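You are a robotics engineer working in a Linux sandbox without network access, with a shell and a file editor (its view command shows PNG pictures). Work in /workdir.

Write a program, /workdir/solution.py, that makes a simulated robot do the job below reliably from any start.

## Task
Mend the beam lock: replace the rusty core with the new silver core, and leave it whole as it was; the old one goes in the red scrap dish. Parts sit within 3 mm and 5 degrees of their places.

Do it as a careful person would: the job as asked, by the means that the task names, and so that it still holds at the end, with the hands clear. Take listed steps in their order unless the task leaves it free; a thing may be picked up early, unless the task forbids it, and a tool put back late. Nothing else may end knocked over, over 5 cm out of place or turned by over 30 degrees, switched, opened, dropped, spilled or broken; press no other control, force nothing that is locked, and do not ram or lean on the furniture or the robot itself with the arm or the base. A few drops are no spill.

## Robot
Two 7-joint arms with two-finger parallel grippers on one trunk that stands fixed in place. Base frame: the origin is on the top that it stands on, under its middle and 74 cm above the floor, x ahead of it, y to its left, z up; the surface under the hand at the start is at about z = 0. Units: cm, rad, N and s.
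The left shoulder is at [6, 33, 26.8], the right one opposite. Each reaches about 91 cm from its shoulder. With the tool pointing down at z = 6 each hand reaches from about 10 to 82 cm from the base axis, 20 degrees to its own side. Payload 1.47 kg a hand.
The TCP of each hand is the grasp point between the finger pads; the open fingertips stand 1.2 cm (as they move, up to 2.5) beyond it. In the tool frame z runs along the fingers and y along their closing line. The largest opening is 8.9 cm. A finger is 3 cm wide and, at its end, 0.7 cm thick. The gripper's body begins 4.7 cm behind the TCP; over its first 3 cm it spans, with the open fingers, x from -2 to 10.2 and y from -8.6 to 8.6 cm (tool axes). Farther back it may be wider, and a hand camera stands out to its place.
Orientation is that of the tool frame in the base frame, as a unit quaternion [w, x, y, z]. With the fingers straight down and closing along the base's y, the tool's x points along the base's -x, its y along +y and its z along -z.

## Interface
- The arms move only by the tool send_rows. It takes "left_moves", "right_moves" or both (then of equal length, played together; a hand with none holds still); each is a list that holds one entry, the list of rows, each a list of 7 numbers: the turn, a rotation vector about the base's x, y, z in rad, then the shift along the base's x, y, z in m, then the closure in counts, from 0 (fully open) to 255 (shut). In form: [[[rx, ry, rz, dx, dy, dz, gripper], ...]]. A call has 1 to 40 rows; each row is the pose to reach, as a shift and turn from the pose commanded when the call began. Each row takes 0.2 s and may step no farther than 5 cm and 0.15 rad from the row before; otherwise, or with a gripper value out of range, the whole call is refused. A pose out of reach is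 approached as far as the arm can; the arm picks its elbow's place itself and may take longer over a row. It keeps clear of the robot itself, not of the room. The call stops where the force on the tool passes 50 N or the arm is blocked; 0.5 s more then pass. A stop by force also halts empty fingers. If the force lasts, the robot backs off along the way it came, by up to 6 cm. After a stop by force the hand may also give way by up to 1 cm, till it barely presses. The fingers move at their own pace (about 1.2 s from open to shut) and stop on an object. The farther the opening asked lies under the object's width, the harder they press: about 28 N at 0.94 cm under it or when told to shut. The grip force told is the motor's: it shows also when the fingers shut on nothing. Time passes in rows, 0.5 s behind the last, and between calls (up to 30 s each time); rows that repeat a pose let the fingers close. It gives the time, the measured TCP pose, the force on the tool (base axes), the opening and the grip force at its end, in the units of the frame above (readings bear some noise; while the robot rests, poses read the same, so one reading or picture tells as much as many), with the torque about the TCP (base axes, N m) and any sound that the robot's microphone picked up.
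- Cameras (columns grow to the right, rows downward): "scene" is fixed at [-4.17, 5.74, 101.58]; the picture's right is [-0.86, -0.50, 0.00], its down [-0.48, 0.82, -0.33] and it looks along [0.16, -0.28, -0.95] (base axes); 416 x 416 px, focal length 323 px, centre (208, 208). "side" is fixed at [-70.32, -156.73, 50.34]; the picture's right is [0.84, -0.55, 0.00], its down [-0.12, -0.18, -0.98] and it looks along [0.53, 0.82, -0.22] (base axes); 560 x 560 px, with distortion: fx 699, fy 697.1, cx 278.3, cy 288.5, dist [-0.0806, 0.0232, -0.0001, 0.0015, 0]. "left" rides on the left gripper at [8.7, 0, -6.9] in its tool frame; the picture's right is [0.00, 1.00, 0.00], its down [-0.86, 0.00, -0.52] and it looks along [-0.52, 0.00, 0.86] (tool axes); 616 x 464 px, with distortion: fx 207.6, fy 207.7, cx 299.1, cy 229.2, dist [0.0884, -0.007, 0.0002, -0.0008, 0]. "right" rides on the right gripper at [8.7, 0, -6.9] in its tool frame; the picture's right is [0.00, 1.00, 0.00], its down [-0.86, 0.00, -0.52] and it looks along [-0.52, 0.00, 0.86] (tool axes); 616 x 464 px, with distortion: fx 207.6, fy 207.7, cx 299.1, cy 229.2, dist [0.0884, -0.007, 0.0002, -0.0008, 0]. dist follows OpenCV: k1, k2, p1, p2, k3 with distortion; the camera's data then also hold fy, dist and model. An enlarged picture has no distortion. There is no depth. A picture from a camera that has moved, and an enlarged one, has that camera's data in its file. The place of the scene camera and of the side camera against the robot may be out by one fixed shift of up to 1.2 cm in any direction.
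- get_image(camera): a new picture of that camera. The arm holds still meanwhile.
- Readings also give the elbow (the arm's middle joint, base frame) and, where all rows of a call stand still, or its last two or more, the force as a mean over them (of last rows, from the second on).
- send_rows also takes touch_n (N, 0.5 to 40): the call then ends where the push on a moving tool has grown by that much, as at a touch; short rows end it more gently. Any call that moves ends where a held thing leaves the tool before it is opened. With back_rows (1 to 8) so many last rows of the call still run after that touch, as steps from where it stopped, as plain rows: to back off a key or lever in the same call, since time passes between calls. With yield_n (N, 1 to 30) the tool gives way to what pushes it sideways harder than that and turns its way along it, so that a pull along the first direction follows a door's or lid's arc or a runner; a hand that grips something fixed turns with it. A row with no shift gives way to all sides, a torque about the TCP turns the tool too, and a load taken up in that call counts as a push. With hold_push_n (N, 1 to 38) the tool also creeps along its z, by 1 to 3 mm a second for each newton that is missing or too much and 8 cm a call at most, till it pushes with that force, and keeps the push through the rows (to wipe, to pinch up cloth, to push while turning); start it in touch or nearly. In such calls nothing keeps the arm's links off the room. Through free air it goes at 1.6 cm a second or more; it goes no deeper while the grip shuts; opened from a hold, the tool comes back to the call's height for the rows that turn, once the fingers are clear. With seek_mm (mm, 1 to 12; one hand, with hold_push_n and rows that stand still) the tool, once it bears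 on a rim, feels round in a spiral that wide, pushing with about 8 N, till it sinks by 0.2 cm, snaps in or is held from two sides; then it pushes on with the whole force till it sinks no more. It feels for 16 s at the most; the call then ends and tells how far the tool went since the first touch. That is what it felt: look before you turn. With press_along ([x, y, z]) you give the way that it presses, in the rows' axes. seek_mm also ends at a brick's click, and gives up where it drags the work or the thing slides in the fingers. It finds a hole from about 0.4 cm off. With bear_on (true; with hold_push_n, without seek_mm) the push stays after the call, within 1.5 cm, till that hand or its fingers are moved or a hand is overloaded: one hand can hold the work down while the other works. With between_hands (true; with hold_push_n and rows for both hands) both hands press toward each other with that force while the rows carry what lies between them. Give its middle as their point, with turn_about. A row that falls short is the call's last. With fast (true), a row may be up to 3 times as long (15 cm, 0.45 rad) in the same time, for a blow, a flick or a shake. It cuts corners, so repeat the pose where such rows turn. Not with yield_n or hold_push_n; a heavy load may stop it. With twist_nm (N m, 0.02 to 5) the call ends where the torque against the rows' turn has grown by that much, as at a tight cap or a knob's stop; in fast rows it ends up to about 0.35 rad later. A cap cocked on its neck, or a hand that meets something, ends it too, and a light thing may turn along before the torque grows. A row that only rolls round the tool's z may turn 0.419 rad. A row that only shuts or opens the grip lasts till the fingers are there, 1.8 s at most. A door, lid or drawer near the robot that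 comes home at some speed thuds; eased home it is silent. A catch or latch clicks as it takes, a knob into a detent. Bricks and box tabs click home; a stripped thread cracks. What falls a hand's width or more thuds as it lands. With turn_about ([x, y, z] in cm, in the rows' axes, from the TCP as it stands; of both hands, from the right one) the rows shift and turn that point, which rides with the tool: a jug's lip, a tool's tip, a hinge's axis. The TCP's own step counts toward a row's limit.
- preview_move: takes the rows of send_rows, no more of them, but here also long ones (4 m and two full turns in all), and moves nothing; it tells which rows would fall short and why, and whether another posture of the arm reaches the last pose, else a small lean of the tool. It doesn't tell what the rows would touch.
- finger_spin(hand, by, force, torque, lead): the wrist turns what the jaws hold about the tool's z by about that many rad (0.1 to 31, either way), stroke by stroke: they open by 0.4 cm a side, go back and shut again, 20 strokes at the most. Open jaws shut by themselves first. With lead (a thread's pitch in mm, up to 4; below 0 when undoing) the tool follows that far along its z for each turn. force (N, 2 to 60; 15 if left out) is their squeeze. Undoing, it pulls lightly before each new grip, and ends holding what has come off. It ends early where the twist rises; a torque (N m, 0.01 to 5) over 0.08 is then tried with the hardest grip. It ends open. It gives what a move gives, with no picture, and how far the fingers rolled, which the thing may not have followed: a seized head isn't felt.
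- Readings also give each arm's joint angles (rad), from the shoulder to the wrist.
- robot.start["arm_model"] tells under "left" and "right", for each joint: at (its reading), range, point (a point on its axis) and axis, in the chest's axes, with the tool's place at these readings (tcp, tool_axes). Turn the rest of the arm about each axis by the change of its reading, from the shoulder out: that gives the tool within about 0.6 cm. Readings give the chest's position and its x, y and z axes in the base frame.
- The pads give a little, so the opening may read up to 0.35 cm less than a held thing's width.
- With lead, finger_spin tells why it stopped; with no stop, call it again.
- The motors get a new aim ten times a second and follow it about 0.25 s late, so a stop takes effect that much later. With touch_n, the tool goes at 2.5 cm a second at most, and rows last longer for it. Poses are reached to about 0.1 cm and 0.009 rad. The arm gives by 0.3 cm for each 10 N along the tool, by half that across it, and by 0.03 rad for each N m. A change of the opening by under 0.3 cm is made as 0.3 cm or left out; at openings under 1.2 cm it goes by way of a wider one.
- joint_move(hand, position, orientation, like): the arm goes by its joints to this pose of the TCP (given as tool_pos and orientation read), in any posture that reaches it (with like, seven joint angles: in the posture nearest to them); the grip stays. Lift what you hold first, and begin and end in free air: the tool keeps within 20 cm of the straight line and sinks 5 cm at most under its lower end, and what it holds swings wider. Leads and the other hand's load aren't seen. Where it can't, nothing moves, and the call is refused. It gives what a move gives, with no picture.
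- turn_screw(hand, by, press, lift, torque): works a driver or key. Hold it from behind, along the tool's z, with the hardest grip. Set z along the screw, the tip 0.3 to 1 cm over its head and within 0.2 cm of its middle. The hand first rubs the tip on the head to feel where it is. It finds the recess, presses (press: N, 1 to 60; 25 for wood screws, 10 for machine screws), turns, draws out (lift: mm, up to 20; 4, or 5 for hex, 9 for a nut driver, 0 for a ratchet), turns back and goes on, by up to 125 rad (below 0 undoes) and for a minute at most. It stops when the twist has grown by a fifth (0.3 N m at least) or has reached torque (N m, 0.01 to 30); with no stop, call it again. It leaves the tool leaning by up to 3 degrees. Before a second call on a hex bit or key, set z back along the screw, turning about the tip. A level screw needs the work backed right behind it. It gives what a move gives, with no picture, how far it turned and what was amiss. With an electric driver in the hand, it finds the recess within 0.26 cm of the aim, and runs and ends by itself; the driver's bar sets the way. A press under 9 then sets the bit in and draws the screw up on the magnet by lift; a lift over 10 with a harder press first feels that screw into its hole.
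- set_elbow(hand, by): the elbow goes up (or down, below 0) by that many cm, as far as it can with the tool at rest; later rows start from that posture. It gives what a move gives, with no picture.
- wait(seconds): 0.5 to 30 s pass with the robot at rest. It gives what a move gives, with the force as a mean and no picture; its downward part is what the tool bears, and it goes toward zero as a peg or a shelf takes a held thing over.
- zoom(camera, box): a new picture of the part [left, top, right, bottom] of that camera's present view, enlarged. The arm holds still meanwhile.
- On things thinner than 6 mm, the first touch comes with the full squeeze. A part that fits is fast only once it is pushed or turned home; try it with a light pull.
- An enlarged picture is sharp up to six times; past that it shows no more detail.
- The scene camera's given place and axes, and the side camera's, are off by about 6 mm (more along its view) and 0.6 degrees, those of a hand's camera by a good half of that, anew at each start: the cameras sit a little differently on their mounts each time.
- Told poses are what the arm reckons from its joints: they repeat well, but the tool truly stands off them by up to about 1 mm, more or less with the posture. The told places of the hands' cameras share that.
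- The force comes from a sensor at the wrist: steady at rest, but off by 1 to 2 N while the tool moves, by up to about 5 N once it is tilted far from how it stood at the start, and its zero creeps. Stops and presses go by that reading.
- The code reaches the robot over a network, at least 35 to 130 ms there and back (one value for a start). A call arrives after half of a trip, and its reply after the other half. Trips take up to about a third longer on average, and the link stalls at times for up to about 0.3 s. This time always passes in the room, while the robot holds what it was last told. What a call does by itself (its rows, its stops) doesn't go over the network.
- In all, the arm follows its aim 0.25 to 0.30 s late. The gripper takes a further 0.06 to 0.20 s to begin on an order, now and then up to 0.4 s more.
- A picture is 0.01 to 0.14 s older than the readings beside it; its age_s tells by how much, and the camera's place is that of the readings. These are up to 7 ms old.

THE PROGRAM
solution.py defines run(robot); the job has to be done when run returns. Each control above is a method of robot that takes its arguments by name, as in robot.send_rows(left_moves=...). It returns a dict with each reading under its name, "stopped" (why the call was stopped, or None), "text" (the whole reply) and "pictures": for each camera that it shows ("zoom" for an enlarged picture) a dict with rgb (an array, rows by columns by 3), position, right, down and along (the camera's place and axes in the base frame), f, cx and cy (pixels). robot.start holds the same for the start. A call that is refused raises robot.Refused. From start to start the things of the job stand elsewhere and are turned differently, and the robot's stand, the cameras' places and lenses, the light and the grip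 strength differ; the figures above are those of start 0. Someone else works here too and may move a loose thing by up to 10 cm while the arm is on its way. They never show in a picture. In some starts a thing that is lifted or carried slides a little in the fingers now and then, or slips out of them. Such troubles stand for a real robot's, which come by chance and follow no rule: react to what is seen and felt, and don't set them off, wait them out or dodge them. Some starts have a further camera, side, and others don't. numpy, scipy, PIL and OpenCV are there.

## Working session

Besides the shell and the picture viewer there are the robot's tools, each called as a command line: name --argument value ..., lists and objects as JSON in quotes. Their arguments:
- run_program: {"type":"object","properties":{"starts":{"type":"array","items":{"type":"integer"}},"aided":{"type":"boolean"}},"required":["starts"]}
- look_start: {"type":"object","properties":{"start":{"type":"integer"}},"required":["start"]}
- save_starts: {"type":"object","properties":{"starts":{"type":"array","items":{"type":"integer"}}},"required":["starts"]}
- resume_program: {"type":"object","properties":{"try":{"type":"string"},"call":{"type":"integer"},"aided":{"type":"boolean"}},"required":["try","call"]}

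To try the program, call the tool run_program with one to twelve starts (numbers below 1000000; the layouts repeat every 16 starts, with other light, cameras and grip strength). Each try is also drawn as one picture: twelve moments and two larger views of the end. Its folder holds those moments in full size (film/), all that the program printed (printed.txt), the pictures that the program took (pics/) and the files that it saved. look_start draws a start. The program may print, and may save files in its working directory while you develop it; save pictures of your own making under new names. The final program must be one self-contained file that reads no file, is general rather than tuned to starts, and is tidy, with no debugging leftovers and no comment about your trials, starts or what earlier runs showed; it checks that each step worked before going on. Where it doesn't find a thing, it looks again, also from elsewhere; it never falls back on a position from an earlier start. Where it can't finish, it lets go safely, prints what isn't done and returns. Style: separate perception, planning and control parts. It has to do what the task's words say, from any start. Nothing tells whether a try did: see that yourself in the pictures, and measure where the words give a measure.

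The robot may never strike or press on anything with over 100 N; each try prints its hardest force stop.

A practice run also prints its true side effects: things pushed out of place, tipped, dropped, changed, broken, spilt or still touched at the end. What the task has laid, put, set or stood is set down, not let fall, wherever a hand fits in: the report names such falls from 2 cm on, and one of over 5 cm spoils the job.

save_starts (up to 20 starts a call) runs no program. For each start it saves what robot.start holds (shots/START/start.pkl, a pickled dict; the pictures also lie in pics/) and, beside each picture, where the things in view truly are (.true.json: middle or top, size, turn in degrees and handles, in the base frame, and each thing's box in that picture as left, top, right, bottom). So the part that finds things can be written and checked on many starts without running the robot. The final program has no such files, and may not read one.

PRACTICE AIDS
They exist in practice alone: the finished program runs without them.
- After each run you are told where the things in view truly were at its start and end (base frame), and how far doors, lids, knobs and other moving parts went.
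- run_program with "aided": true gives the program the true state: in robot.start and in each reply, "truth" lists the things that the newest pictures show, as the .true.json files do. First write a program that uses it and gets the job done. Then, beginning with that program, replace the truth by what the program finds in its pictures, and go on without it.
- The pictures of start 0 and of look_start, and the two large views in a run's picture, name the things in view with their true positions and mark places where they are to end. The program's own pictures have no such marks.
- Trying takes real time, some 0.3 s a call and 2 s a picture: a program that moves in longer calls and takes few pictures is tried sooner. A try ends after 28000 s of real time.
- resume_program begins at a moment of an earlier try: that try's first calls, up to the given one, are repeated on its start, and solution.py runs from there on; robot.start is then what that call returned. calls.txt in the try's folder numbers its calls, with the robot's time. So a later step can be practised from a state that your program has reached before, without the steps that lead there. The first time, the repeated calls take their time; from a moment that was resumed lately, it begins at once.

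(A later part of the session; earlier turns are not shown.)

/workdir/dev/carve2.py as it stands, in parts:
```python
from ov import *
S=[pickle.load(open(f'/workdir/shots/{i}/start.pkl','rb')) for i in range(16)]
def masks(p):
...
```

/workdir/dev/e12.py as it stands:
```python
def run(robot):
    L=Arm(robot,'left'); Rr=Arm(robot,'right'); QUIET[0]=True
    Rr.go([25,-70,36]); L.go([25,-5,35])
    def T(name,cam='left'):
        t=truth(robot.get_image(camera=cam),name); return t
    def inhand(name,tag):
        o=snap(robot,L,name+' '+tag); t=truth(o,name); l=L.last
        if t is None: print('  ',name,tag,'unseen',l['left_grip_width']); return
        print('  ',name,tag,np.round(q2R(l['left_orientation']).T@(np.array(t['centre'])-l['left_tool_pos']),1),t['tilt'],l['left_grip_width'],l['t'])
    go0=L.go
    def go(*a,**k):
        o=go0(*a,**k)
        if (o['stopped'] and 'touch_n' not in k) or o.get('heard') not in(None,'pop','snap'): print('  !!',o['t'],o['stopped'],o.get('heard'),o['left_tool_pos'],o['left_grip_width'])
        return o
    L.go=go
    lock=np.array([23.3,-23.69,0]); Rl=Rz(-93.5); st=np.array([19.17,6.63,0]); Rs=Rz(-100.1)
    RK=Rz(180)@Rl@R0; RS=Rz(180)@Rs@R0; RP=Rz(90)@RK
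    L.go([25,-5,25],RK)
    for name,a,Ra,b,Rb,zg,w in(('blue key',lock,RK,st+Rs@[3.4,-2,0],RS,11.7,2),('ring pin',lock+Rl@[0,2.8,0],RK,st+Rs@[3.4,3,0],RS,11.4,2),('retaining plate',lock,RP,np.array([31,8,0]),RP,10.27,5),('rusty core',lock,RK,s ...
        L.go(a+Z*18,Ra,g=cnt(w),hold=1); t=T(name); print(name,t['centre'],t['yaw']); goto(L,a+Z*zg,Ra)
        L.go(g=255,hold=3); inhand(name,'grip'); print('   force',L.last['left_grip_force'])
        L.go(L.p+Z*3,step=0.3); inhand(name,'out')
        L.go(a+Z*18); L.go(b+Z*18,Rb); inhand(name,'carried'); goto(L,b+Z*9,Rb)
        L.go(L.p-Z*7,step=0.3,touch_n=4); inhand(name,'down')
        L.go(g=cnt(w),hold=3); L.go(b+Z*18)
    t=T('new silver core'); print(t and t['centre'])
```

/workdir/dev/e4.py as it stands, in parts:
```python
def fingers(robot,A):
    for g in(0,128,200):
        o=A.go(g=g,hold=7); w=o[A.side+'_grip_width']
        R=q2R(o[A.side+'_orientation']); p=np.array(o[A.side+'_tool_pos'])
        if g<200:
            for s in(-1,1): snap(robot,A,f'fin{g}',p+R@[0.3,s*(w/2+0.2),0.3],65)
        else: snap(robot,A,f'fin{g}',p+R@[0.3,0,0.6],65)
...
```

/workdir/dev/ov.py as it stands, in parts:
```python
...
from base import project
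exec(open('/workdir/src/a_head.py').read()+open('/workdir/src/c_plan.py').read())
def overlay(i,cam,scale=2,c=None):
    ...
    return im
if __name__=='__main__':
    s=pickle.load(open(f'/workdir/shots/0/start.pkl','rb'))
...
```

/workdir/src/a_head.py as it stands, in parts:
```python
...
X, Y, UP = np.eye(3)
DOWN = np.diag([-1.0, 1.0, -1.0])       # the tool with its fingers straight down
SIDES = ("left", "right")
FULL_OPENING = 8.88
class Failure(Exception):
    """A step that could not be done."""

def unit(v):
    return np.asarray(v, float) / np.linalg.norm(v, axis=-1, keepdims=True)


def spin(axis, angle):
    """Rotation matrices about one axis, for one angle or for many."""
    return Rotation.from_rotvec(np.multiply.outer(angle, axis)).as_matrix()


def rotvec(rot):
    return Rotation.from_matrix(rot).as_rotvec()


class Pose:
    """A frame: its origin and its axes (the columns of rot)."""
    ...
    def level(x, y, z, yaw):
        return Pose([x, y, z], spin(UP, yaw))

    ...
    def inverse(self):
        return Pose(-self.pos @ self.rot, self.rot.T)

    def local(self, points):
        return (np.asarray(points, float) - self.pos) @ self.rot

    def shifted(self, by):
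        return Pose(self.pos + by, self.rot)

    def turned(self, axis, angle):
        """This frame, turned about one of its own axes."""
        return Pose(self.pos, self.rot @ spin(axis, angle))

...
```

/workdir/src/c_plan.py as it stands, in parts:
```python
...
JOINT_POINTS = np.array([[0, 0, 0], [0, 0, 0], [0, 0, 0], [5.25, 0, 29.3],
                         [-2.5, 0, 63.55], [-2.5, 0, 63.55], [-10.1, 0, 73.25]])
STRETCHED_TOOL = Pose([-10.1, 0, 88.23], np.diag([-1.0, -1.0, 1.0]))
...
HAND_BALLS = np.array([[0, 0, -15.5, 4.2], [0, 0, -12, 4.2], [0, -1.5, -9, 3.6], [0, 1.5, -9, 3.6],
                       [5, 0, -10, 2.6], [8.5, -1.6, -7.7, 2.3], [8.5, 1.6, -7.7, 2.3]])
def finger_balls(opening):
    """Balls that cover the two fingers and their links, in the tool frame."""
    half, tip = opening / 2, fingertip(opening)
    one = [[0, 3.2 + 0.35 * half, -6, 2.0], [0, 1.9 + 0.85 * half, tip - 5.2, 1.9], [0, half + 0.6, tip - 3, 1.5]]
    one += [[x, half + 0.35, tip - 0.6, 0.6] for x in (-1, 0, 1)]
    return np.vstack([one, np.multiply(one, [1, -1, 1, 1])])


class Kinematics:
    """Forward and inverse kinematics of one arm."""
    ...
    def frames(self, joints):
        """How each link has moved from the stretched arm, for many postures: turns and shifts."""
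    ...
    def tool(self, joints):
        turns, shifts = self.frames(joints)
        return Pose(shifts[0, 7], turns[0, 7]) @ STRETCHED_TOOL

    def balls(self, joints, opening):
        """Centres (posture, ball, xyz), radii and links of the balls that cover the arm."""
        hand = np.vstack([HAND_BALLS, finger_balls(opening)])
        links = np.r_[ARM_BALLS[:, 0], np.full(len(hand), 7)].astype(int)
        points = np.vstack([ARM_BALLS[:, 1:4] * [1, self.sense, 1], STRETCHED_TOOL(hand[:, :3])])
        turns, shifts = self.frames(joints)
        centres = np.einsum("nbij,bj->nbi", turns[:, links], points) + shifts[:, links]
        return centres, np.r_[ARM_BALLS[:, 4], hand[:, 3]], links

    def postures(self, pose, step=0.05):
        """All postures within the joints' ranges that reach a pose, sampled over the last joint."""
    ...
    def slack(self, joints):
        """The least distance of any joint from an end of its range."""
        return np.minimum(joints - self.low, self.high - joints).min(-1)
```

View /workdir/dev/m.png

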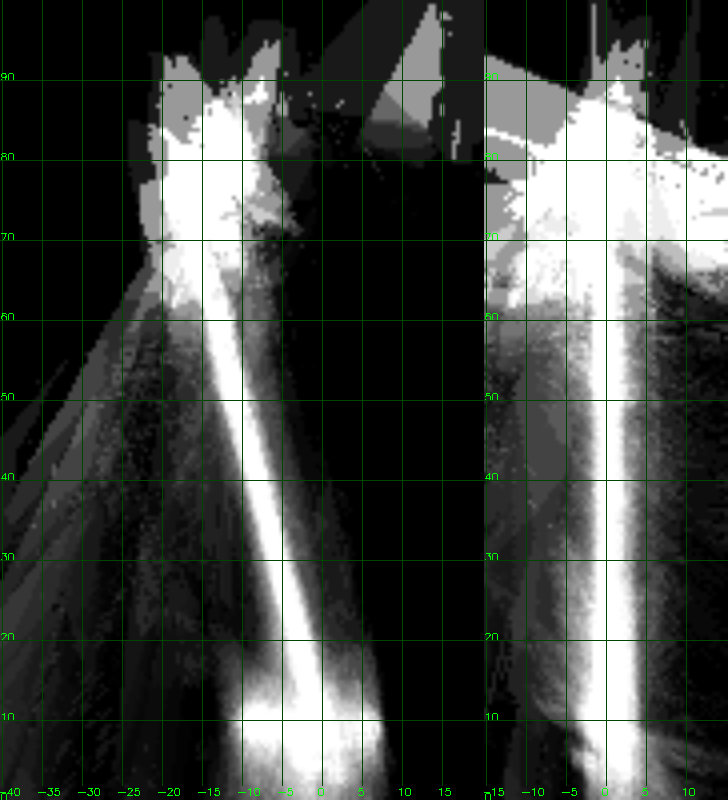

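```bash
cd /workdir; cat >> src/c_plan.py <<'E'

    def follow(self, joints, pose):
        """Where many postures end when they go to a pose with the least joint motion.

        Also gives how freely each can move there (the Jacobian's least singular value)."""
        joints = np.array(joints, float)
        for _ in range(40):
            turns, shifts = self.frames(joints)
            tcp = turns[:, 7] @ STRETCHED_TOOL.pos + shifts[:, 7]
            left = np.c_[pose.pos - tcp, 25 * rotvec(pose.rot @ np.swapaxes(turns[:, 7] @ STRETCHED_TOOL.rot, 1, 2))]
            axes = np.einsum("nkij,kj->nki", turns[:, :7], np.array(self.axes))
            points = np.einsum("nkij,kj->nki", turns[:, :7], JOINT_POINTS) + shifts[:, :7]
            rates = np.concatenate([np.cross(axes, tcp[:, None] - points), 25 * axes], 2)
            square = np.swapaxes(rates, 1, 2) @ rates
            size = np.linalg.norm(left, axis=1)
            if np.percentile(size, 90) < 0.01:
                break
            left *= np.minimum(1, 2.5 / (size + 1e-9))[:, None]
            joints += (rates @ np.linalg.solve(square + 0.3 * np.eye(6), left[..., None]))[..., 0]
        freedom = np.sqrt(np.maximum(np.linalg.eigvalsh(square)[:, 0], 0))
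        return joints, np.where(size < 0.1, freedom, 0)


class Room:
    """The things that the arms keep clear of, as boxes over the table."""

    def __init__(self):
        self.boxes = {}
        self.put("bracket", Pose(), [-2, 0, 6], [9.5, 3.5, 6])
        self.put("mast", Pose([0, 0, 10], spin(Y, -0.245)), [0, 0, 45], [2.2, 2.2, 45])

    def put(self, name, pose, middle, half):
        self.boxes[name] = (pose @ Pose(middle), np.array(half, float))

    def distance(self, points, without=()):
        """How far each point is from the table and the nearest box."""
        least = np.minimum(points[..., 2], np.minimum(points[..., 0] + 35, 88 - np.abs(points[..., 1])))
        for name, (pose, half) in self.boxes.items():
            if name not in without:
                out = np.abs(pose.local(points)) - half
                least = np.minimum(least, np.linalg.norm(np.maximum(out, 0), axis=-1) + np.minimum(out.max(-1), 0))
        return least


class Planner:
    """Chooses postures, and joint paths between them."""

    # Turned out to its own side, with the shoulder's bulge away from the work.
    REST = np.array([-2.6, 0.0, 1.5, 1.45, 0.0, 1.45, 0.0])

    def __init__(self, start, room):
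        self.arms = {side: Kinematics(start, side) for side in SIDES}
        self.room = room
        self.random = np.random.default_rng(0)

    def clearance(self, side, joints, opening, other=None, load=None):
        """The least gap of each posture to the room, to the arm itself and to the other arm.

        Without a load (balls in the tool frame) the fingers are at work and may touch things."""
        arm = self.arms[side]
        centres, radii, links = arm.balls(joints, opening, load)
        other_joints, other_opening = other or (self.REST, 0.0)
        theirs, their_radii, _ = self.arms[other_side(side)].balls(other_joints, other_opening)

        def least_gap(one, one_radii, two, two_radii):
            square = (one ** 2).sum(-1)[:, :, None] + (two ** 2).sum(-1)[:, None] - 2 * one @ np.swapaxes(two, 1, 2)
            return (np.sqrt(np.maximum(square, 0)) - one_radii[:, None] - two_radii).min((1, 2))

        body = (links > 1) & ((radii > 1.6) | (load is not None))
        gaps = [(self.room.distance(centres[:, body]) - radii[body]).min(1),
                least_gap(centres[:, body], radii[body], theirs, their_radii)]
        for near, far in ((links <= 2, links >= 5), ((links == 3) | (links == 4), links == 7), (links == 0, links == 4)):
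            gaps.append(least_gap(centres[:, near], radii[near], centres[:, far], radii[far]))
        gaps.append(least_gap(centres[:, links == 5], radii[links == 5],
                              centres[:, links == 7], radii[links == 7]) + 2)
        return np.min(gaps, 0)

    def choices(self, side, poses, opening, near=None, other=None):
        """Postures at the first pose from which the arm can go through all poses, best first, with their merits."""
        arm = self.arms[side]
        joints = arm.postures(poses[-1], 0.1)
        merit = np.full(len(joints), 1.0)
        for pose in reversed(poses):
            if len(joints):
                joints, freedom = arm.follow(joints, pose)
                merit = np.min([merit, self.clearance(side, joints, opening, other) / 5,
                                arm.slack(joints) / 0.35, (freedom - 1.5) / 7], 0)
                joints, merit = joints[merit > -0.2], merit[merit > -0.2]
        rank = merit if near is None else merit - 0.025 * np.linalg.norm(joints - near, axis=1)
        order = np.argsort(-rank)
        return joints[order], merit[order]

    def merit(self, side, poses, opening):
        """How well an arm reaches some poses: 1 with ease, under 0 not at all."""
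        return self.choices(side, poses, opening)[1].max(initial=-1)

    def path(self, side, begin, end, opening, other, load):
        """Postures from begin to end with clear straight stretches between them."""
        arm = self.arms[side]
        at_ends = self.clearance(side, np.array([begin, end]), opening, other, load)

        def clear(a, b):
            joints = np.linspace(a, b, 2 + int(np.abs(b - a).max() / 0.04))
            # An end may be tighter than the way has to be; the margin grows with the distance from it.
            margin = np.min([np.minimum(gap - 0.4 + 6 * np.linalg.norm(joints - posture, axis=1), 3.0)
                             for gap, posture in zip(at_ends, (begin, end))], 0)
            return np.all(self.clearance(side, joints, opening, other, load) > margin)

        if clear(begin, end):
            return [begin, end]
        trees = [[[begin]], [[end]]]
        for attempt in range(1500):
            spread = 0.3 + attempt / 300
            aim = begin + self.random.random() * (end - begin) + self.random.normal(0, spread, 7)
            aim = np.clip(aim, arm.low + 0.15, arm.high - 0.15)
            grown, waiting = trees[attempt % 2], trees[1 - attempt % 2]
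            branch = min(grown, key=lambda way: np.linalg.norm(way[-1] - aim))
            aim = branch[-1] + (aim - branch[-1]) * min(1, 0.8 / np.linalg.norm(aim - branch[-1]))
            if not clear(branch[-1], aim):
                continue
            grown.append(branch + [aim])
            partner = min(waiting, key=lambda way: np.linalg.norm(way[-1] - aim))
            if clear(aim, partner[-1]):
                way = grown[-1] + partner[::-1]
                return self.shorten(way[::-1] if attempt % 2 else way, clear)
        return None

    def shorten(self, way, clear):
        for _ in range(60):
            if len(way) < 3:
                break
            i, j = np.sort(self.random.choice(len(way) - 1, 2, replace=False))
            a, b = (way[k] + self.random.random() * (way[k + 1] - way[k]) for k in (i, j))
            if clear(a, b):
                way = way[:i + 1] + [a, b] + way[j + 1:]
        short, k = [way[0]], 0
        while k < len(way) - 1:
            k = next(j for j in range(len(way) - 1, k, -1) if j == k + 1 or clear(way[k], way[j]))
            short.append(way[k])
        return short
E
python - <<'E'
s=open('/workdir/src/c_plan.py').read()
s=s.replace("def balls(self, joints, opening):","def balls(self, joints, opening, load=None):").replace("hand = np.vstack([HAND_BALLS, finger_balls(opening)])","hand = np.vstack([HAND_BALLS, finger_balls(opening), np.reshape([] if load is None else load, (-1, 4))])")
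open('/workdir/src/c_plan.py','w').write(s)
s=open('/workdir/src/a_head.py').read()
s=s.replace("def unit(v):",'''def other_side(side):
    return SIDES[1 - SIDES.index(side)]


def unit(v):''')
open('/workdir/src/a_head.py','w').write(s)
E
cat > dev/reach.py <<'E'
import json,glob,pickle,time
exec(open('/workdir/src/a_head.py').read()+open('/workdir/src/c_plan.py').read())
np.set_printoptions(precision=2,suppress=True,linewidth=170)
def things(i):
    T={}
    for f in glob.glob(f'/workdir/shots/{i}/pics/*.true.json'):
        for t in json.load(open(f))['things']: T[t['name']]=t
    return T
def lev(t,z=0): return Pose.level(*t['centre'][:2],z,np.radians(t['yaw']))
def setup(i):
    T=things(i); s=pickle.load(open(f'/workdir/shots/{i}/start.pkl','rb')); room=Room()
    lock=lev(T['carrier beam']); room.put('beam',lock,[0,0,2.5],[19.8,5.5,2.5]); room.put('housing',lock,[0,0,5.7],[3.2,4.8,5.7]); room.put('foot',lock,[14,0,4.2],[5,5,4.2])
    lf=lev(T['beam lock leaflet']); room.put('board',lf@Pose([0,-9.65,0],spin(X,-0.47)),[0,3,15],[21,3,15])
    return T,s,room,Planner(s,room)
def down(p,yaw,z): return Pose([p[0],p[1],z],spin(UP,yaw)@DOWN)
if __name__=='__main__':
  for i in range(16):
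    t0=time.time(); T,s,room,P=setup(i); lock=lev(T['carrier beam']); out=f'{i:2d}'
    st=lev(T['core stand']) if 'core stand' in T else Pose.level(20,28,0,-1.5); c=T['new silver core']
    L=[('key',lock.pos,lock.yaw,11.7,2),('pin',lock([0,2.8,0]),lock.yaw,11.4,2),('plate',lock.pos,lock.yaw+np.pi/2,10.3,5),('sK',st([3.4,-2,0]),st.yaw,6.4,2),('sP',st([3.4,3,0]),st.yaw,6,2),('new',c['centre'],np.radians(c['yaw']),2.8,3)]
    for n,p,yaw,z,w in L:
        out+=f' |{n}'
        for side in SIDES: out+=' '+side[0]+''.join('%2s'%('.' if m<0 else min(9,int(m*10))) for m in [P.merit(side,[down(p,yaw+a,z+6),down(p,yaw+a,z)],w) for a in(0,np.pi)])
    if 'red scrap dish' in T:
        p=T['red scrap dish']['centre']; out+=' |dish'
        for side in SIDES: out+=' '+side[0]+''.join('%2s'%('.' if m<0 else min(9,int(m*10))) for m in [P.merit(side,[down(p,a*np.pi/2,12),down(p,a*np.pi/2,5.5)],3) for a in range(4)])
    print(out,round(time.time()-t0))
E
python dev/reach.py
```

```text
 0 |key l 2 2 r 2 2 |pin l 1 1 r 1 1 |plate l 0 0 r 0 0 |sK l 7 7 r 7 7 |sP l 9 9 r 9 9 |new l 7 7 r 7 7 |dish l . . . . r 9 9 9 8 0
 1 |key l 2 2 r 2 2 |pin l 1 1 r 1 1 |plate l 0 0 r 0 0 |sK l 7 6 r . . |sP l 9 9 r . . |new l 7 7 r . . 0
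 2 |key l 2 2 r 2 2 |pin l 1 1 r 1 1 |plate l 0 0 r 0 0 |sK l 8 8 r 8 8 |sP l 9 9 r 9 9 |new l 7 7 r 7 7 |dish l . . . . r 9 9 9 9 0
 3 |key l 2 2 r 2 2 |pin l 1 1 r 1 1 |plate l 0 0 r 0 0 |sK l 9 9 r 9 9 |sP l 9 9 r 9 9 |new l 7 7 r 7 7 |dish l . . . . r 8 8 8 6 0
 4 |key l 2 2 r 2 2 |pin l 1 1 r 1 1 |plate l 0 0 r 0 0 |sK l 6 6 r 7 8 |sP l 9 9 r 9 9 |new l 6 7 r 6 7 0
 5 |key l 2 2 r 2 2 |pin l 1 1 r 1 1 |plate l 0 0 r 0 0 |sK l 7 1 r . . |sP l 8 9 r . . |new l 7 7 r . . |dish l 9 9 9 8 r 9 9 9 8 0
 6 |key l 2 2 r 2 2 |pin l 1 1 r 1 1 |plate l 0 0 r 0 0 |sK l 7 7 r 9 9 |sP l 9 9 r 9 9 |new l 7 7 r 7 7 |dish l . . . . r . 3 4 3 0
 7 |key l 2 2 r 2 2 |pin l 1 1 r 1 1 |plate l 0 0 r 0 0 |sK l 9 9 r 9 9 |sP l 9 9 r 9 9 |new l 4 7 r 5 7 |dish l . . . . r 7 7 7 5 0
 8 |key l 2 2 r 2 2 |pin l 1 1 r 1 1 |plate l 0 0 r 0 0 |sK l 9 9 r 9 9 |sP l 9 9 r 9 9 |new l 7 7 r 7 7 |dish l . . . . r 6 7 8 6 0
 9 |key l 2 2 r 2 2 |pin l 1 1 r 1 1 |plate l 0 0 r 0 0 |sK l 4 7 r 4 9 |sP l 9 9 r 9 9 |new l 3 3 r . . |dish l . 4 4 4 r . 6 6 5 0
10 |key l 2 2 r 2 2 |pin l 1 1 r 1 1 |plate l 0 0 r 0 0 |sK l 7 7 r . . |sP l 9 9 r . . |new l 7 7 r . . 0
11 |key l 2 2 r 2 2 |pin l 1 1 r 1 1 |plate l 0 0 r 0 0 |sK l 9 9 r 9 9 |sP l 9 9 r 9 9 |new l 7 7 r 7 7 |dish l . . . . r 9 9 9 9 0
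12 |key l 2 2 r 2 2 |pin l 1 1 r 1 1 |plate l 0 0 r 0 0 |sK l 2 2 r 2 2 |sP l 9 9 r 9 9 |new l 7 7 r 7 7 |dish l . . . . r 9 9 9 8 0
13 |key l 2 2 r 2 2 |pin l 1 1 r 1 1 |plate l 0 0 r 0 0 |sK l 7 0 r . . |sP l 8 7 r . . |new l 7 7 r . . |dish l 9 9 9 6 r 9 9 8 6 0
14 |key l 2 2 r 2 2 |pin l 1 1 r 1 1 |plate l 0 0 r 0 0 |sK l 4 6 r 5 9 |sP l 8 9 r 9 9 |new l 5 5 r 4 4 |dish l . 4 4 4 r . 6 6 6 0
15 |key l 2 2 r 2 2 |pin l 1 1 r 1 1 |plate l 0 0 r 0 0 |sK l 1 1 r . . |sP l 7 7 r 5 4 |new l 6 6 r . . |dish l . 8 9 9 r . 6 6 6 0
```

```bash
cd /workdir; python - <<'E'
s=open('/workdir/src/c_plan.py').read()
s=s.replace('''    def put(self, name, pose, middle, half):
        self.boxes[name] = (pose @ Pose(middle), np.array(half, float))

    def distance(self, points, without=()):
        """How far each point is from the table and the nearest box."""''','''    def put(self, name, pose, middle, half, handled=False):
        """Adds or moves a box. One that covers handled parts counts only while an arm travels."""
        self.boxes[name] = (pose @ Pose(middle), np.array(half, float), handled)

    def distance(self, points, travelling):
        """How far each point is from the table and the nearest box."""''')
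s=s.replace('''        for name, (pose, half) in self.boxes.items():
            if name not in without:''','''        for pose, half, handled in self.boxes.values():
            if travelling or not handled:''')
s=s.replace('''        body = (links > 1) & ((radii > 1.6) | (load is not None))
        gaps = [(self.room.distance(centres[:, body]) - radii[body]).min(1),''','''        travelling = load is not None
        body = (links > 1) & ((radii > 1.6) | travelling)
        gaps = [(self.room.distance(centres[:, body], travelling) - radii[body]).min(1) * (1 if travelling else 2),''')
open('/workdir/src/c_plan.py','w').write(s)
E
cat > src/d_control.py <<'E'


# =============================================================================
# Control
# =============================================================================

class Lost(Failure):
    """The held part has left the fingers."""


@dataclass
class Hold:
    """A part in the fingers: its pose in the tool frame and the opening that it keeps."""
    part: "Part"
    pose: Pose
    opening: float


class Rig:
    """The robot: passes calls on and keeps both hands' readings fresh."""

    def __init__(self, robot, planner):
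        self.robot, self.planner = robot, planner
        self.hands = {side: Hand(self, side) for side in SIDES}
        self.sounds = []

    def call(self, control, **arguments):
        reply = getattr(self.robot, control)(**arguments)
        for hand in self.hands.values():
            hand.read(reply)
        if reply.get("heard"):
            self.sounds.append(str(reply["heard"]))
        return reply

    def heard(self, sound):
        return any(sound in entry for entry in self.sounds)


class Hand:
    """One arm with its gripper."""

    def __init__(self, rig, side):
        self.rig, self.side = rig, side
        self.arm = rig.planner.arms[side]
        self.read(rig.robot.start)
        self.aim = self.pose        # the pose last commanded
        self.closure = 255 * (1 - min(self.opening / FULL_OPENING, 1))
        self.hold = None

    @property
    def other(self):
        return self.rig.hands[other_side(self.side)]

    def read(self, reply):
        if self.side + "_tool_pos" in reply:
            w, x, y, z = reply[self.side + "_orientation"]
            self.pose = Pose(reply[self.side + "_tool_pos"], Rotation.from_quat([x, y, z, w]).as_matrix())
            self.force = np.array(reply[self.side + "_force"], float)
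            self.opening = reply[self.side + "_grip_width"]
            self.joints = np.array(reply[self.side + "_joint angles"], float)

    def check_hold(self):
        if self.hold and self.opening < self.hold.opening - min(0.3, 0.5 * self.hold.opening):
            name, self.hold = self.hold.part.name, None
            raise Lost(f"the {name} left the fingers")

    # ---- straight moves

    def rows(self, pose, step, begin=None):
        shift, turn = pose.pos - self.aim.pos, rotvec(pose.rot @ self.aim.rot.T)
        count = max(1, int(np.ceil(max(np.linalg.norm(shift) / step, np.linalg.norm(turn) / 0.1))))
        return [[*map(float, np.r_[turn, shift / 100] * k / min(count, 37)), float(self.closure)]
                for k in range(1, min(count, 37) + 1)]

    def move(self, pose, step=1.5, rest=0, **options):
        """Goes straight to a pose. Tells whether it got there without a stop."""
        rows = self.rows(pose, step)
        reply = self.rig.call("send_rows", **{self.side + "_moves": [rows + rows[-1:] * rest]}, **options)
        arrived = not reply["stopped"] and not any("out of reach" in key for key in reply)
        self.aim = pose if arrived else self.pose
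        self.reply = reply
        self.check_hold()
        return arrived

    def settle(self, pose, within=0.07):
        """In free air: goes to a pose and corrects until the readings agree."""
        self.move(pose, rest=1)
        for _ in range(3):
            distance, angle = self.pose.gap(pose)
            if distance < within and angle < 0.012:
                break
            if distance > 0.25 or angle > 0.02:
                self.aim = self.pose
                self.move(pose, rest=1)
            else:
                self.move(self.aim.shifted(0.6 * (pose.pos - self.pose.pos)), rest=1)
        if self.pose.gap(pose)[0] > 0.4 or self.pose.gap(pose)[1] > 0.04:
            raise Failure(f"the {self.side} hand can't reach its pose")

    def slide(self, by, step=1.0, **options):
        return self.move(self.aim.shifted(by), step, **options)

    def set_opening(self, opening):
        self.closure = float(np.clip(255 * (1 - opening / FULL_OPENING), 0, 255))
        self.move(self.aim, rest=2)

    def grasp(self, part, pose, width):
        """Shuts on a part that lies at a pose, and checks that the fingers stop at its width."""
        self.set_opening(0)
        if abs(self.opening - width) > max(0.12, 0.12 * width):
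            return False
        held = self.pose.inverse() @ pose
        self.hold = Hold(part, held, self.opening)
        self.aim = self.pose
        return True

    def release(self, opening):
        self.hold = None
        self.set_opening(opening)

    # ---- moves in contact

    def seek(self, reach_mm):
        """Feels round for a hole while bearing on its rim."""
        still = [[0.0] * 6 + [float(self.closure)]] * 3
        reply = self.rig.call("send_rows", **{self.side + "_moves": [still]}, hold_push_n=9, seek_mm=reach_mm)
        self.reply = reply
        self.aim = self.pose
        self.check_hold()

    def press(self, limit, zero):
        """Pushes straight down in small steps, easing off side loads, until a snap or a force limit."""
        load = np.zeros(3)
        for _ in range(45):
            self.slide([0.02 * load[0], 0.02 * load[1], -0.12])
            load = self.force - zero
            if self.rig.heard("snap") or load[2] > limit:
                break
        self.move(self.pose)

    # ---- long moves

    def travel(self, poses, opening=None, beside_other=False):
        """Goes to the first pose, in a posture from which the others are in reach."""
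        opening = self.opening if opening is None else opening
        if not beside_other:
            self.other.rest()
        other = (self.other.joints, self.other.opening)
        postures, merits = self.rig.planner.choices(self.side, poses, opening, self.joints, other)
        tried = []
        for joints, merit in zip(postures, merits):
            if len(tried) < 5 and all(np.abs(joints - old).max() > 0.5 for old in tried):
                tried.append(joints)
                print('   travel',self.side,np.round(poses[0].pos,1),np.round(joints,2),round(merit,2))
                if self.go_by_joints(joints) and self.can_reach(poses):
                    self.settle(poses[0], 0.2)
                    return
        raise Failure(f"the {self.side} arm finds no way to {np.round(poses[-1].pos)}")

    def can_reach(self, poses):
        rows = [self.rows(pose, np.inf)[-1] for pose in poses]
        text = self.rig.call("preview_move", **{self.side + "_moves": [rows]})["text"]
        if "every row is in reach" not in text: print('   preview',text[:300])
        return "every row is in reach" in text

    def rest(self):
        if np.abs(self.joints - Planner.REST).max() > 0.35 and not self.go_by_joints(Planner.REST):
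            raise Failure(f"the {self.side} arm can't get out of the way")

    def go_by_joints(self, goal):
        load = [[*self.hold.pose(ball[:3]), ball[3]] for ball in self.hold.part.balls] if self.hold else []
        for _ in range(3):
            way = self.rig.planner.path(self.side, self.joints, goal, self.opening,
                                        (self.other.joints, self.other.opening), load)
            if way is None:
                print('   no path')
                return False
            steps = [joints for a, b in zip(way, way[1:])
                     for joints in np.linspace(a, b, 2 + int((np.abs(b - a) * JOINT_WEIGHTS).max() / 0.8))[1:]]
            if all(self.step_by_joints(joints) for joints in steps):
                return True
        return False

    def step_by_joints(self, joints):
        pose = self.arm.tool(joints)
        x, y, z, w = Rotation.from_matrix(pose.rot).as_quat().tolist()
        try:
            reply = self.rig.call("joint_move", hand=self.side, position=pose.pos.tolist(),
                                  orientation=[w, x, y, z], like=joints.tolist())
        except self.rig.robot.Refused as e:
            print('   refused',e,np.round(self.joints,2),np.round(joints,2))
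            return False
        self.aim = self.pose if reply["stopped"] else pose
        if reply["stopped"] or np.abs(self.joints - joints).max() > 0.1: print('   jm',reply["stopped"],np.round(self.joints - joints,2))
        self.check_hold()
        return not reply["stopped"] and np.abs(self.joints - joints).max() < 0.35


JOINT_WEIGHTS = np.array([1, 1, 1, 1, 0.8, 0.8, 0.5])
E
cat > dev/e13.py <<'E'

import pickle
def lev(t,z=0): return Pose.level(*t['centre'][:2],z,np.radians(t['yaw']))
def down(p,yaw,z): return Pose([p[0],p[1],z],spin(UP,yaw)@DOWN)
def run(robot):
    room=Room(); P=Planner(robot.start,room); rig=Rig(robot,P); T={}
    def note(o):
        for t in o['truth']: T[t['name']]=t
    note(robot.start)
    room.put('board',Pose([44,0,0]),[0,0,13],[12,60,13])
    for side,s in(('left',1),('right',-1)):
        h=rig.hands[side]
        h.move(Pose([h.pose.pos[0],h.pose.pos[1],38],DOWN),step=4)
    t0=0
    for side,s in(('left',1),('right',-1)):
        h=rig.hands[side]
        for y in(15,45):
            h.travel([down([27,s*y],0,37).turned(UP,0)]); note(robot.get_image(camera=side))
    lock=lev(T['carrier beam']); room.put('beam',lock,[0,0,2.5],[19.8,5.5,2.5]); room.put('housing',lock,[0,0,4.25],[3.2,4.8,4.25]); room.put('foot',lock,[14,0,4.2],[5,5,4.2]); room.put('parts',lock,[0,0,9],[2,4.2,2.5],True)
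    lf=lev(T['beam lock leaflet']); room.put('board',lf@Pose([0,-9.65,0],spin(X,-0.47)),[0,3,15],[21,3,15])
    st=lev(T['core stand']); c=T['new silver core']; d=T['red scrap dish']['centre']
    L=[('key',lock.pos,lock.yaw,11.7+4,2),('plate',lock.pos,lock.yaw+np.pi/2,10.3+4,5),('sK',st([3.4,-2,0]),st.yaw,6.4,2),('sP',st([3.4,3,0]),st.yaw,6,2),('new',c['centre'],np.radians(c['yaw']),5.8,3),('dish',d,np.pi/2,6,3)]
    for n,p,yaw,z,w in L:
        opts=[(P.merit(side,[down(p,yaw+a,z+7),down(p,yaw+a,z)],w),side,a) for side in SIDES for a in(0,np.pi)]
        print(n,[(round(float(m),2),s[0]) for m,s,a in opts])
        opts=[o for o in sorted(opts) if o[0]>0]
        for m,side,a in opts[:1]+opts[1:][-1:]:
            h=rig.hands[side]
            try:
                h.set_opening(w); h.travel([down(p,yaw+a,z+7),down(p,yaw+a,z)],w)
                ok=h.move(down(p,yaw+a,z)); pred=h.arm.follow([h.joints],down(p,yaw+a,z))
                if not ok: print('  short',h.reply['text'][-300:])
                h.move(down(p,yaw+a,z+7))
            except Failure as e: print('  FAIL',e)
    print('t',h.reply['t'])
E
cat src/a_head.py src/c_plan.py src/d_control.py dev/e13.py > solution.py
```

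```text
(no output)
```

run_program --starts '[15,5]' --aided true

```text
start 15: the program crashed; ended at 18 s after 14 calls; force stops 0; side effects: none; picture: runs/014_start15/film.png
truly, at the start (base frame, cm): carrier beam middle [18.4, 6.0, 4.2], turned -77.0 degrees; new silver core middle [19.2, 43.4, 1.8], turned -32.0 degrees; retaining plate middle [18.4, 6.0, 8.1], turned -77.0 degrees; ring pin middle [21.1, 6.6, 8.5], turned -77.0 degrees; blue key middle [18.4, 6.0, 8.8], turned -77.0 degrees; scrap dish top [20.5, -27.7, 0.4], turned -71.0 degrees; beam lock leaflet middle [43.7, 10.8, 13.3], turned -103.0 degrees; core stand middle [18.7, 37.2, 1.2], turned -82.0 degrees; red scrap dish middle [20.5, -27.7, 1.5], turned -71.0 degrees
truly, at the end (base frame, cm): carrier beam middle [18.4, 6.0, 4.2], turned -77.0 degrees; new silver core middle [19.2, 43.4, 1.8], turned -32.0 degrees; retaining plate middle [18.4, 6.0, 8.1], turned -77.0 degrees; ring pin middle [21.1, 6.6, 8.5], turned -77.0 degrees; blue key middle [18.4, 6.0, 8.8], turned -77.0 degrees; scrap dish top [20.5, -27.7, 0.4], turned -71.0 degrees; beam lock leaflet middle [43.7, 10.8, 13.3], turned -103.0 degrees; core stand middle [18.7, 37.2, 1.2], turned -82.0 degrees
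   jm None [ 0.49 -0.01 -0.5   0.01  0.01 -0.   -0.01]
   jm None [ 0.25 -0.01 -0.26  0.    0.01  0.   -0.  ]
   jm None [ 0.51 -0.01 -0.52  0.01  0.01 -0.01 -0.01]
   jm None [ 0.12 -0.02 -0.14  0.    0.03 -0.   -0.02]
   jm None [ 0.26 -0.02 -0.28 -0.01  0.03  0.01 -0.02]
   jm None [ 0.4   0.01 -0.39 -0.01 -0.01  0.01  0.  ]
Traceback (most recent call last):
  File "solution.py", line 553, in run
    h.travel([down([27,s*y],0,37).turned(UP,0)]); note(robot.get_image(camera=side))
    ~~~~~~~~^^^^^^^^^^^^^^^^^^^^^^^^^^^^^^^^^^^^
  File "solution.py", line 483, in travel
    self.other.rest()
    ~~~~~~~~~~~~~~~^^
  File "solution.py", line 504, in rest
    raise Failure(f"the {self.side} arm can't get out of the way")
<run_path>.Failure: the right arm can't get out of the way

start 5: the program ran to its end; ended at 243 s after 176 calls; force stops 0; side effects: none; picture: runs/014_start5/film.png
truly, at the start (base frame, cm): carrier beam middle [20.7, 15.1, 4.2], turned -97.0 degrees; new silver core middle [24.1, 49.7, 0.8], turned 11.0 degrees; retaining plate middle [20.7, 15.1, 8.1], turned -97.0 degrees; ring pin middle [23.5, 14.7, 8.5], turned -97.0 degrees; blue key middle [20.7, 15.1, 8.8], turned -97.0 degrees; scrap dish top [21.5, -17.4, 0.4], turned -59.0 degrees; beam lock leaflet middle [44.9, 20.6, 13.3], turned -91.0 degrees; core stand middle [17.6, 49.3, 1.2], turned -95.0 degrees; red scrap dish middle [21.5, -17.4, 1.5], turned -59.0 degrees
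truly, at the end (base frame, cm): carrier beam middle [20.7, 15.1, 4.2], turned -97.0 degrees; new silver core middle [24.1, 49.7, 0.8], turned 11.0 degrees; retaining plate middle [20.7, 15.1, 8.1], turned -97.0 degrees; ring pin middle [23.5, 14.7, 8.5], turned -97.0 degrees; blue key middle [20.7, 15.1, 8.8], turned -97.0 degrees; rusty core middle [20.7, 15.1, 6.9], turned -97.0 degrees; scrap dish top [21.5, -17.4, 0.4], turned -59.0 degrees
15. 37.] [-0.7   1.33  2.51  2.1  -0.75  2.16 -1.35] 1.0
   jm None [-0.14 -0.1  -0.02  0.02  0.05 -0.1  -0.12]
   travel left [27. 45. 37.] [-1.64  1.54  2.67  2.12 -0.74  2.4  -2.25] 1.0
   jm None [-0.83 -0.45 -0.07  0.1   0.24 -0.52 -0.67]
   jm None [-0.29 -0.15 -0.08  0.04  0.05 -0.2  -0.25]
   travel right [ 27. -15.  37.] [-1.38  0.9   2.57  2.18 -0.45  1.76 -1.85] 1.0
   travel right [ 27. -45.  37.] [-1.64  1.54  2.67  2.12 -0.74  2.4  -2.25] 1.0
   jm None [-0.83 -0.46 -0.07  0.1   0.24 -0.52 -0.67]
   jm None [-0.29 -0.15 -0.08  0.04  0.05 -0.2  -0.24]
key [(0.99, 'l'), (1.0, 'l'), (1.0, 'r'), (1.0, 'r')]
   travel left [20.7 15.1 22.7] [ 2.31 -0.71 -0.92  2.4   2.57 -1.28  0.02] 0.99
   jm None [ 0.11  0.01 -0.1   0.01 -0.02 -0.01  0.01]
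   jm None [ 0.3  -0.   -0.31  0.    0.01 -0.   -0.01]
   travel right [20.7 15.1 22.7] [ 0.04  0.89  1.68  1.84 -0.89  1.48 -2.7 ] 1.0
plate [(1.0, 'l'), (1.0, 'l'), (1.0, 'r'), (1.0, 'r')]
   jm None [ 0.22 -0.02 -0.24  0.01  0.02 -0.   -0.02]
   travel left [20.7 15.1 21.3] [ 2.41 -0.8  -0.97  2.44  2.48 -1.29  1.7 ] 1.0
   jm None [ 0.15 -0.   -0.15  0.    0.   -0.    0.  ]
   travel right [20.7 15.1 21.3] [-1.19 -0.16  2.43  1.94  0.12  1.09  1.31] 1.0
   jm None [ 0.09 -0.03 -0.1   0.    0.03  0.   -0.02]
   jm None [ 0.11 -0.02 -0.12 -0.01  0.03  0.01 -0.03]
sK [(0.73, 'l'), (0.19, 'l'), (-1.0, 'r'), (-1.0, 'r')]
   jm None [ 0.22 -0.   -0.24 -0.    0.01 -0.   -0.01]
   travel left [15.3 46.1 13.4] [-0.52 -0.43 -0.31  2.73  2.97 -0.83  0.8 ] 0.19
   travel left [15.3 46.1 13.4] [ 0.33 -0.78 -0.82  2.8   2.5  -1.04 -1.62] 0.73
sP [(0.9, 'l'), (0.9, 'l'), (-1.0, 'r'), (-1.0, 'r')]
   travel left [20.3 45.7 13. ] [ 0.78 -0.86 -1.01  2.74  2.34 -1.11 -1.26] 0.9
   travel left [20.3 45.7 13. ] [ 0.82 -0.91 -1.02  2.75  2.31 -1.15  1.94] 0.9
new [(1.0, 'l'), (1.0, 'l'), (-1.0, 'r'), (-1.0, 'r')]
   travel left [24.1 49.7 12.8] [ 1.01 -0.97 -1.23  2.58  2.17 -1.23  0.64] 1.0
   travel left [24.1 49.7 12.8] [ 1.03 -1.05 -1.23  2.59  2.13 -1.29 -2.45] 1.0
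dish [(1.0, 'l'), (1.0, 'l'), (1.0, 'r'), (1.0, 'r')]
   travel left [ 21.5 -17.4  13. ] [ 2.19  0.54 -1.04  1.93  0.55  1.   -0.68] 1.0
   jm None [ 0.62  0.   -0.62  0.   -0.    0.    0.  ]
   jm None [ 0.33  0.01 -0.31 -0.01 -0.02  0.01  0.01]
   jm None [ 0.65  0.   -0.65 -0.   -0.    0.    0.  ]
   jm None [ 0.11  0.01 -0.09 -0.   -0.01 -0.    0.01]
   jm None [ 0.44  0.   -0.44  0.   -0.   -0.    0.  ]
  FAIL the left arm can't get out of the way
t 224.9
```

```bash
cd /workdir; cat > dev/e14.py <<'E'

def run(robot):
    np.set_printoptions(precision=2,suppress=True)
    room=Room(); P=Planner(robot.start,room); rig=Rig(robot,P)
    h=rig.hands['right']
    def jm(joints,wait=False):
        joints=np.array(joints); pose=h.arm.tool(joints); x,y,z,w=Rotation.from_matrix(pose.rot).as_quat().tolist()
        try: o=rig.call("joint_move",hand='right',position=pose.pos.tolist(),orientation=[w,x,y,z],like=joints.tolist())
        except robot.Refused as e: print('refused',joints,e); return
        print(joints,'dev',h.joints-joints,np.round(h.pose.gap(pose),3),o['t'],o['stopped'])
        if wait: o=rig.call('wait',seconds=1); print('      after',h.joints-joints)
        return o
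    print(h.joints)
    o=jm([-1.2,0,0,1.6,0,1.6,1.0]); print([k for k in o])
    for q1 in(-1.6,-2.0,-2.0,-2.4,-2.4,-2.4,-2.8,-2.8): jm([q1,0,-1.2-q1,1.6,0,1.6,1.0],q1==-2.4)
    for q1 in(-2.4,-2.4,-2.8,-2.8,-1.2): jm([q1,0.35,-1.2-q1,1.6,0,1.6,1.0])
    for q1 in(-2.4,-2.4,-2.8,-2.8,-1.2,1.5): jm([q1,-0.35,-1.2-q1,1.6,0,1.6,1.0])
    jm([-1.2,0,0,1.6,0,1.6,1.0])
    for k in range(3): jm([-1.64,1.54,2.67,2.12,-0.74,2.4,-2.25])
E
cat src/a_head.py src/c_plan.py src/d_control.py dev/e14.py > solution.py
```

```text
(no output)
```

run_program --starts '[0]' --aided true

```text
start 0: the program ran to its end; ended at 51 s after 27 calls; force stops 0; side effects: none; picture: runs/015_start0/film.png
truly, at the start (base frame, cm): carrier beam middle [23.3, -23.7, 4.2], turned -94.0 degrees; new silver core middle [19.4, 15.7, 0.9], turned 140.0 degrees; retaining plate middle [23.3, -23.7, 8.1], turned -94.0 degrees; ring pin middle [26.1, -23.9, 8.5], turned -94.0 degrees; blue key middle [23.3, -23.7, 8.8], turned -94.0 degrees; rusty core middle [23.3, -23.7, 6.9], turned -94.0 degrees; scrap dish top [15.0, -55.0, 0.4], turned -97.0 degrees; beam lock leaflet middle [45.4, -29.0, 13.3], turned -102.0 degrees; core stand middle [19.2, 6.6, 1.2], turned -100.0 degrees; red scrap dish middle [15.0, -55.0, 1.5], turned -97.0 degrees
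truly, at the end (base frame, cm): carrier beam middle [23.3, -23.7, 4.2], turned -94.0 degrees; new silver core middle [19.4, 15.7, 0.9], turned 140.0 degrees; retaining plate middle [23.3, -23.7, 8.1], turned -94.0 degrees; ring pin middle [26.1, -23.9, 8.5], turned -94.0 degrees; blue key middle [23.3, -23.7, 8.8], turned -94.0 degrees; rusty core middle [23.3, -23.7, 6.9], turned -94.0 degrees; scrap dish top [15.0, -55.0, 0.4], turned -97.0 degrees; beam lock leaflet middle [45.4, -29.0, 13.3], turned -102.0 degrees; core stand middle [19.2, 6.6, 1.2], turned -100.0 degrees; red scrap dish middle [15.0, -55.0, 1.5], turned -97.0 degrees
   0.8  1.6  0.   1.6  1. ] dev [ 0.74 -0.   -0.73  0.    0.   -0.    0.  ] [0.02 0.01] 6.8 None
[-2.4  0.   1.2  1.6  0.   1.6  1. ] dev [ 1.14 -0.   -1.13  0.    0.   -0.    0.  ] [0.02 0.01] 8.7 None
      after [ 1.14 -0.   -1.13  0.    0.   -0.    0.  ]
[-2.4  0.   1.2  1.6  0.   1.6  1. ] dev [ 1.14 -0.   -1.13  0.    0.   -0.    0.  ] [0.02 0.01] 12.2 None
      after [ 1.14 -0.   -1.13  0.    0.   -0.    0.  ]
[-2.4  0.   1.2  1.6  0.   1.6  1. ] dev [ 1.14 -0.   -1.13  0.    0.   -0.    0.  ] [0.02 0.01] 15.7 None
      after [ 1.14 -0.   -1.13  0.    0.   -0.    0.  ]
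[-2.8  0.   1.6  1.6  0.   1.6  1. ] dev [ 1.53 -0.   -1.53  0.    0.   -0.    0.  ] [0.02 0.01] 19.5 None
[-2.8  0.   1.6  1.6  0.   1.6  1. ] dev [ 1.53 -0.   -1.53  0.    0.   -0.    0.  ] [0.02 0.01] 21.9 None
[-2.4   0.35  1.2   1.6   0.    1.6   1.  ] dev [ 0.02 -0.01 -0.03 -0.    0.01  0.   -0.01] [0.04 0.  ] 23.9 None
[-2.4   0.35  1.2   1.6   0.    1.6   1.  ] dev [ 0.02 -0.01 -0.03 -0.    0.01  0.   -0.01] [0.03 0.01] 24.7 None
[-2.8   0.35  1.6   1.6   0.    1.6   1.  ] dev [ 0.   -0.03 -0.03 -0.    0.03  0.   -0.02] [0.02 0.  ] 25.9 None
[-2.8   0.35  1.6   1.6   0.    1.6   1.  ] dev [ 0.01 -0.03 -0.03 -0.    0.03  0.   -0.02] [0.01 0.  ] 26.7 None
[-1.2   0.35  0.    1.6   0.    1.6   1.  ] dev [ 0.03  0.   -0.04  0.    0.01  0.   -0.01] [0.05 0.  ] 29.2 None
[-2.4  -0.35  1.2   1.6   0.    1.6   1.  ] dev [ 0.05  0.04 -0.02  0.   -0.04 -0.    0.04] [0.04 0.  ] 31.4 None
[-2.4  -0.35  1.2   1.6   0.    1.6   1.  ] dev [ 0.06  0.04 -0.02  0.   -0.04 -0.    0.04] [0.05 0.  ] 32.1 None
[-2.8  -0.35  1.6   1.6   0.    1.6   1.  ] dev [ 0.   -0.03 -0.03  0.    0.03  0.   -0.02] [0.07 0.  ] 33.4 None
[-2.8  -0.35  1.6   1.6   0.    1.6   1.  ] dev [ 0.01 -0.03 -0.03  0.    0.03 -0.   -0.02] [0.05 0.  ] 34.2 None
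[-1.2  -0.35  0.    1.6   0.    1.6   1.  ] dev [ 0.02 -0.   -0.01  0.   -0.01 -0.    0.01] [0.06 0.  ] 36.8 None
[ 1.5  -0.35 -2.7   1.6   0.    1.6   1.  ] dev [-0.1  -0.02  0.12 -0.   -0.04  0.    0.03] [0.05 0.01] 40.4 None
[-1.2  0.   0.   1.6  0.   1.6  1. ] dev [ 0.33 -0.   -0.33  0.   -0.   -0.    0.  ] [0.05 0.  ] 44.1 None
[-1.64  1.54  2.67  2.12 -0.74  2.4  -2.25] dev [-0.84 -0.47 -0.08  0.1   0.25 -0.52 -0.67] [0.1 0. ] 49.3 None
[-1.64  1.54  2.67  2.12 -0.74  2.4  -2.25] dev [-0.73 -0.41 -0.09  0.09  0.2  -0.47 -0.59] [0.09 0.  ] 50.2 None
[-1.64  1.54  2.67  2.12 -0.74  2.4  -2.25] dev [-0.65 -0.36 -0.1   0.08  0.17 -0.43 -0.53] [0.02 0.  ] 51.2 None
```

```bash
cd /workdir; head -9 runs/015_start0/printed.txt | cut -c1-500
```

```text
[-1.16 -0.43  0.56  1.99  0.23  1.52  2.49]
[-1.2  0.   0.   1.6  0.   1.6  1. ] dev [-0.06 -0.    0.07  0.    0.   -0.    0.  ] [0.05 0.01] 2.6 None
['stopped', 'text', 't', 'left_tool_pos', 'left_orientation', 'left_force', 'left_moment', 'left_grip_width', 'left_grip_force', 'left_joint angles', 'left_elbow', 'right_tool_pos', 'right_orientation', 'right_force', 'right_moment', 'right_grip_width', 'right_grip_force', 'right_joint angles', 'right_elbow', 'chest position', 'chest axes', 'truth', 'pictures']
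[-1.6  0.   0.4  1.6  0.   1.6  1. ] dev [ 0.34 -0.   -0.33  0.    0.   -0.    0.  ] [0.02 0.01] 3.8 None
[-2.   0.   0.8  1.6  0.   1.6  1. ] dev [ 0.74 -0.   -0.73  0.    0.   -0.    0.  ] [0.02 0.01] 5.3 None
[-2.   0.   0.8  1.6  0.   1.6  1. ] dev [ 0.74 -0.   -0.73  0.    0.   -0.    0.  ] [0.02 0.01] 6.8 None
[-2.4  0.   1.2  1.6  0.   1.6  1. ] dev [ 1.14 -0.   -1.13  0.    0.   -0.    0.  ] [0.02 0.01] 8.7 None
      after [ 1.14 -0.   -1.13  0.    0.   -0.    0.  ]
[-2.4  0.   1.2  1.6  0.   1.6  1. ] dev [ 1.14 -0.   -1.13  0.    0.   -0.    0.  ] [0.02 0.01] 12.2 None
```

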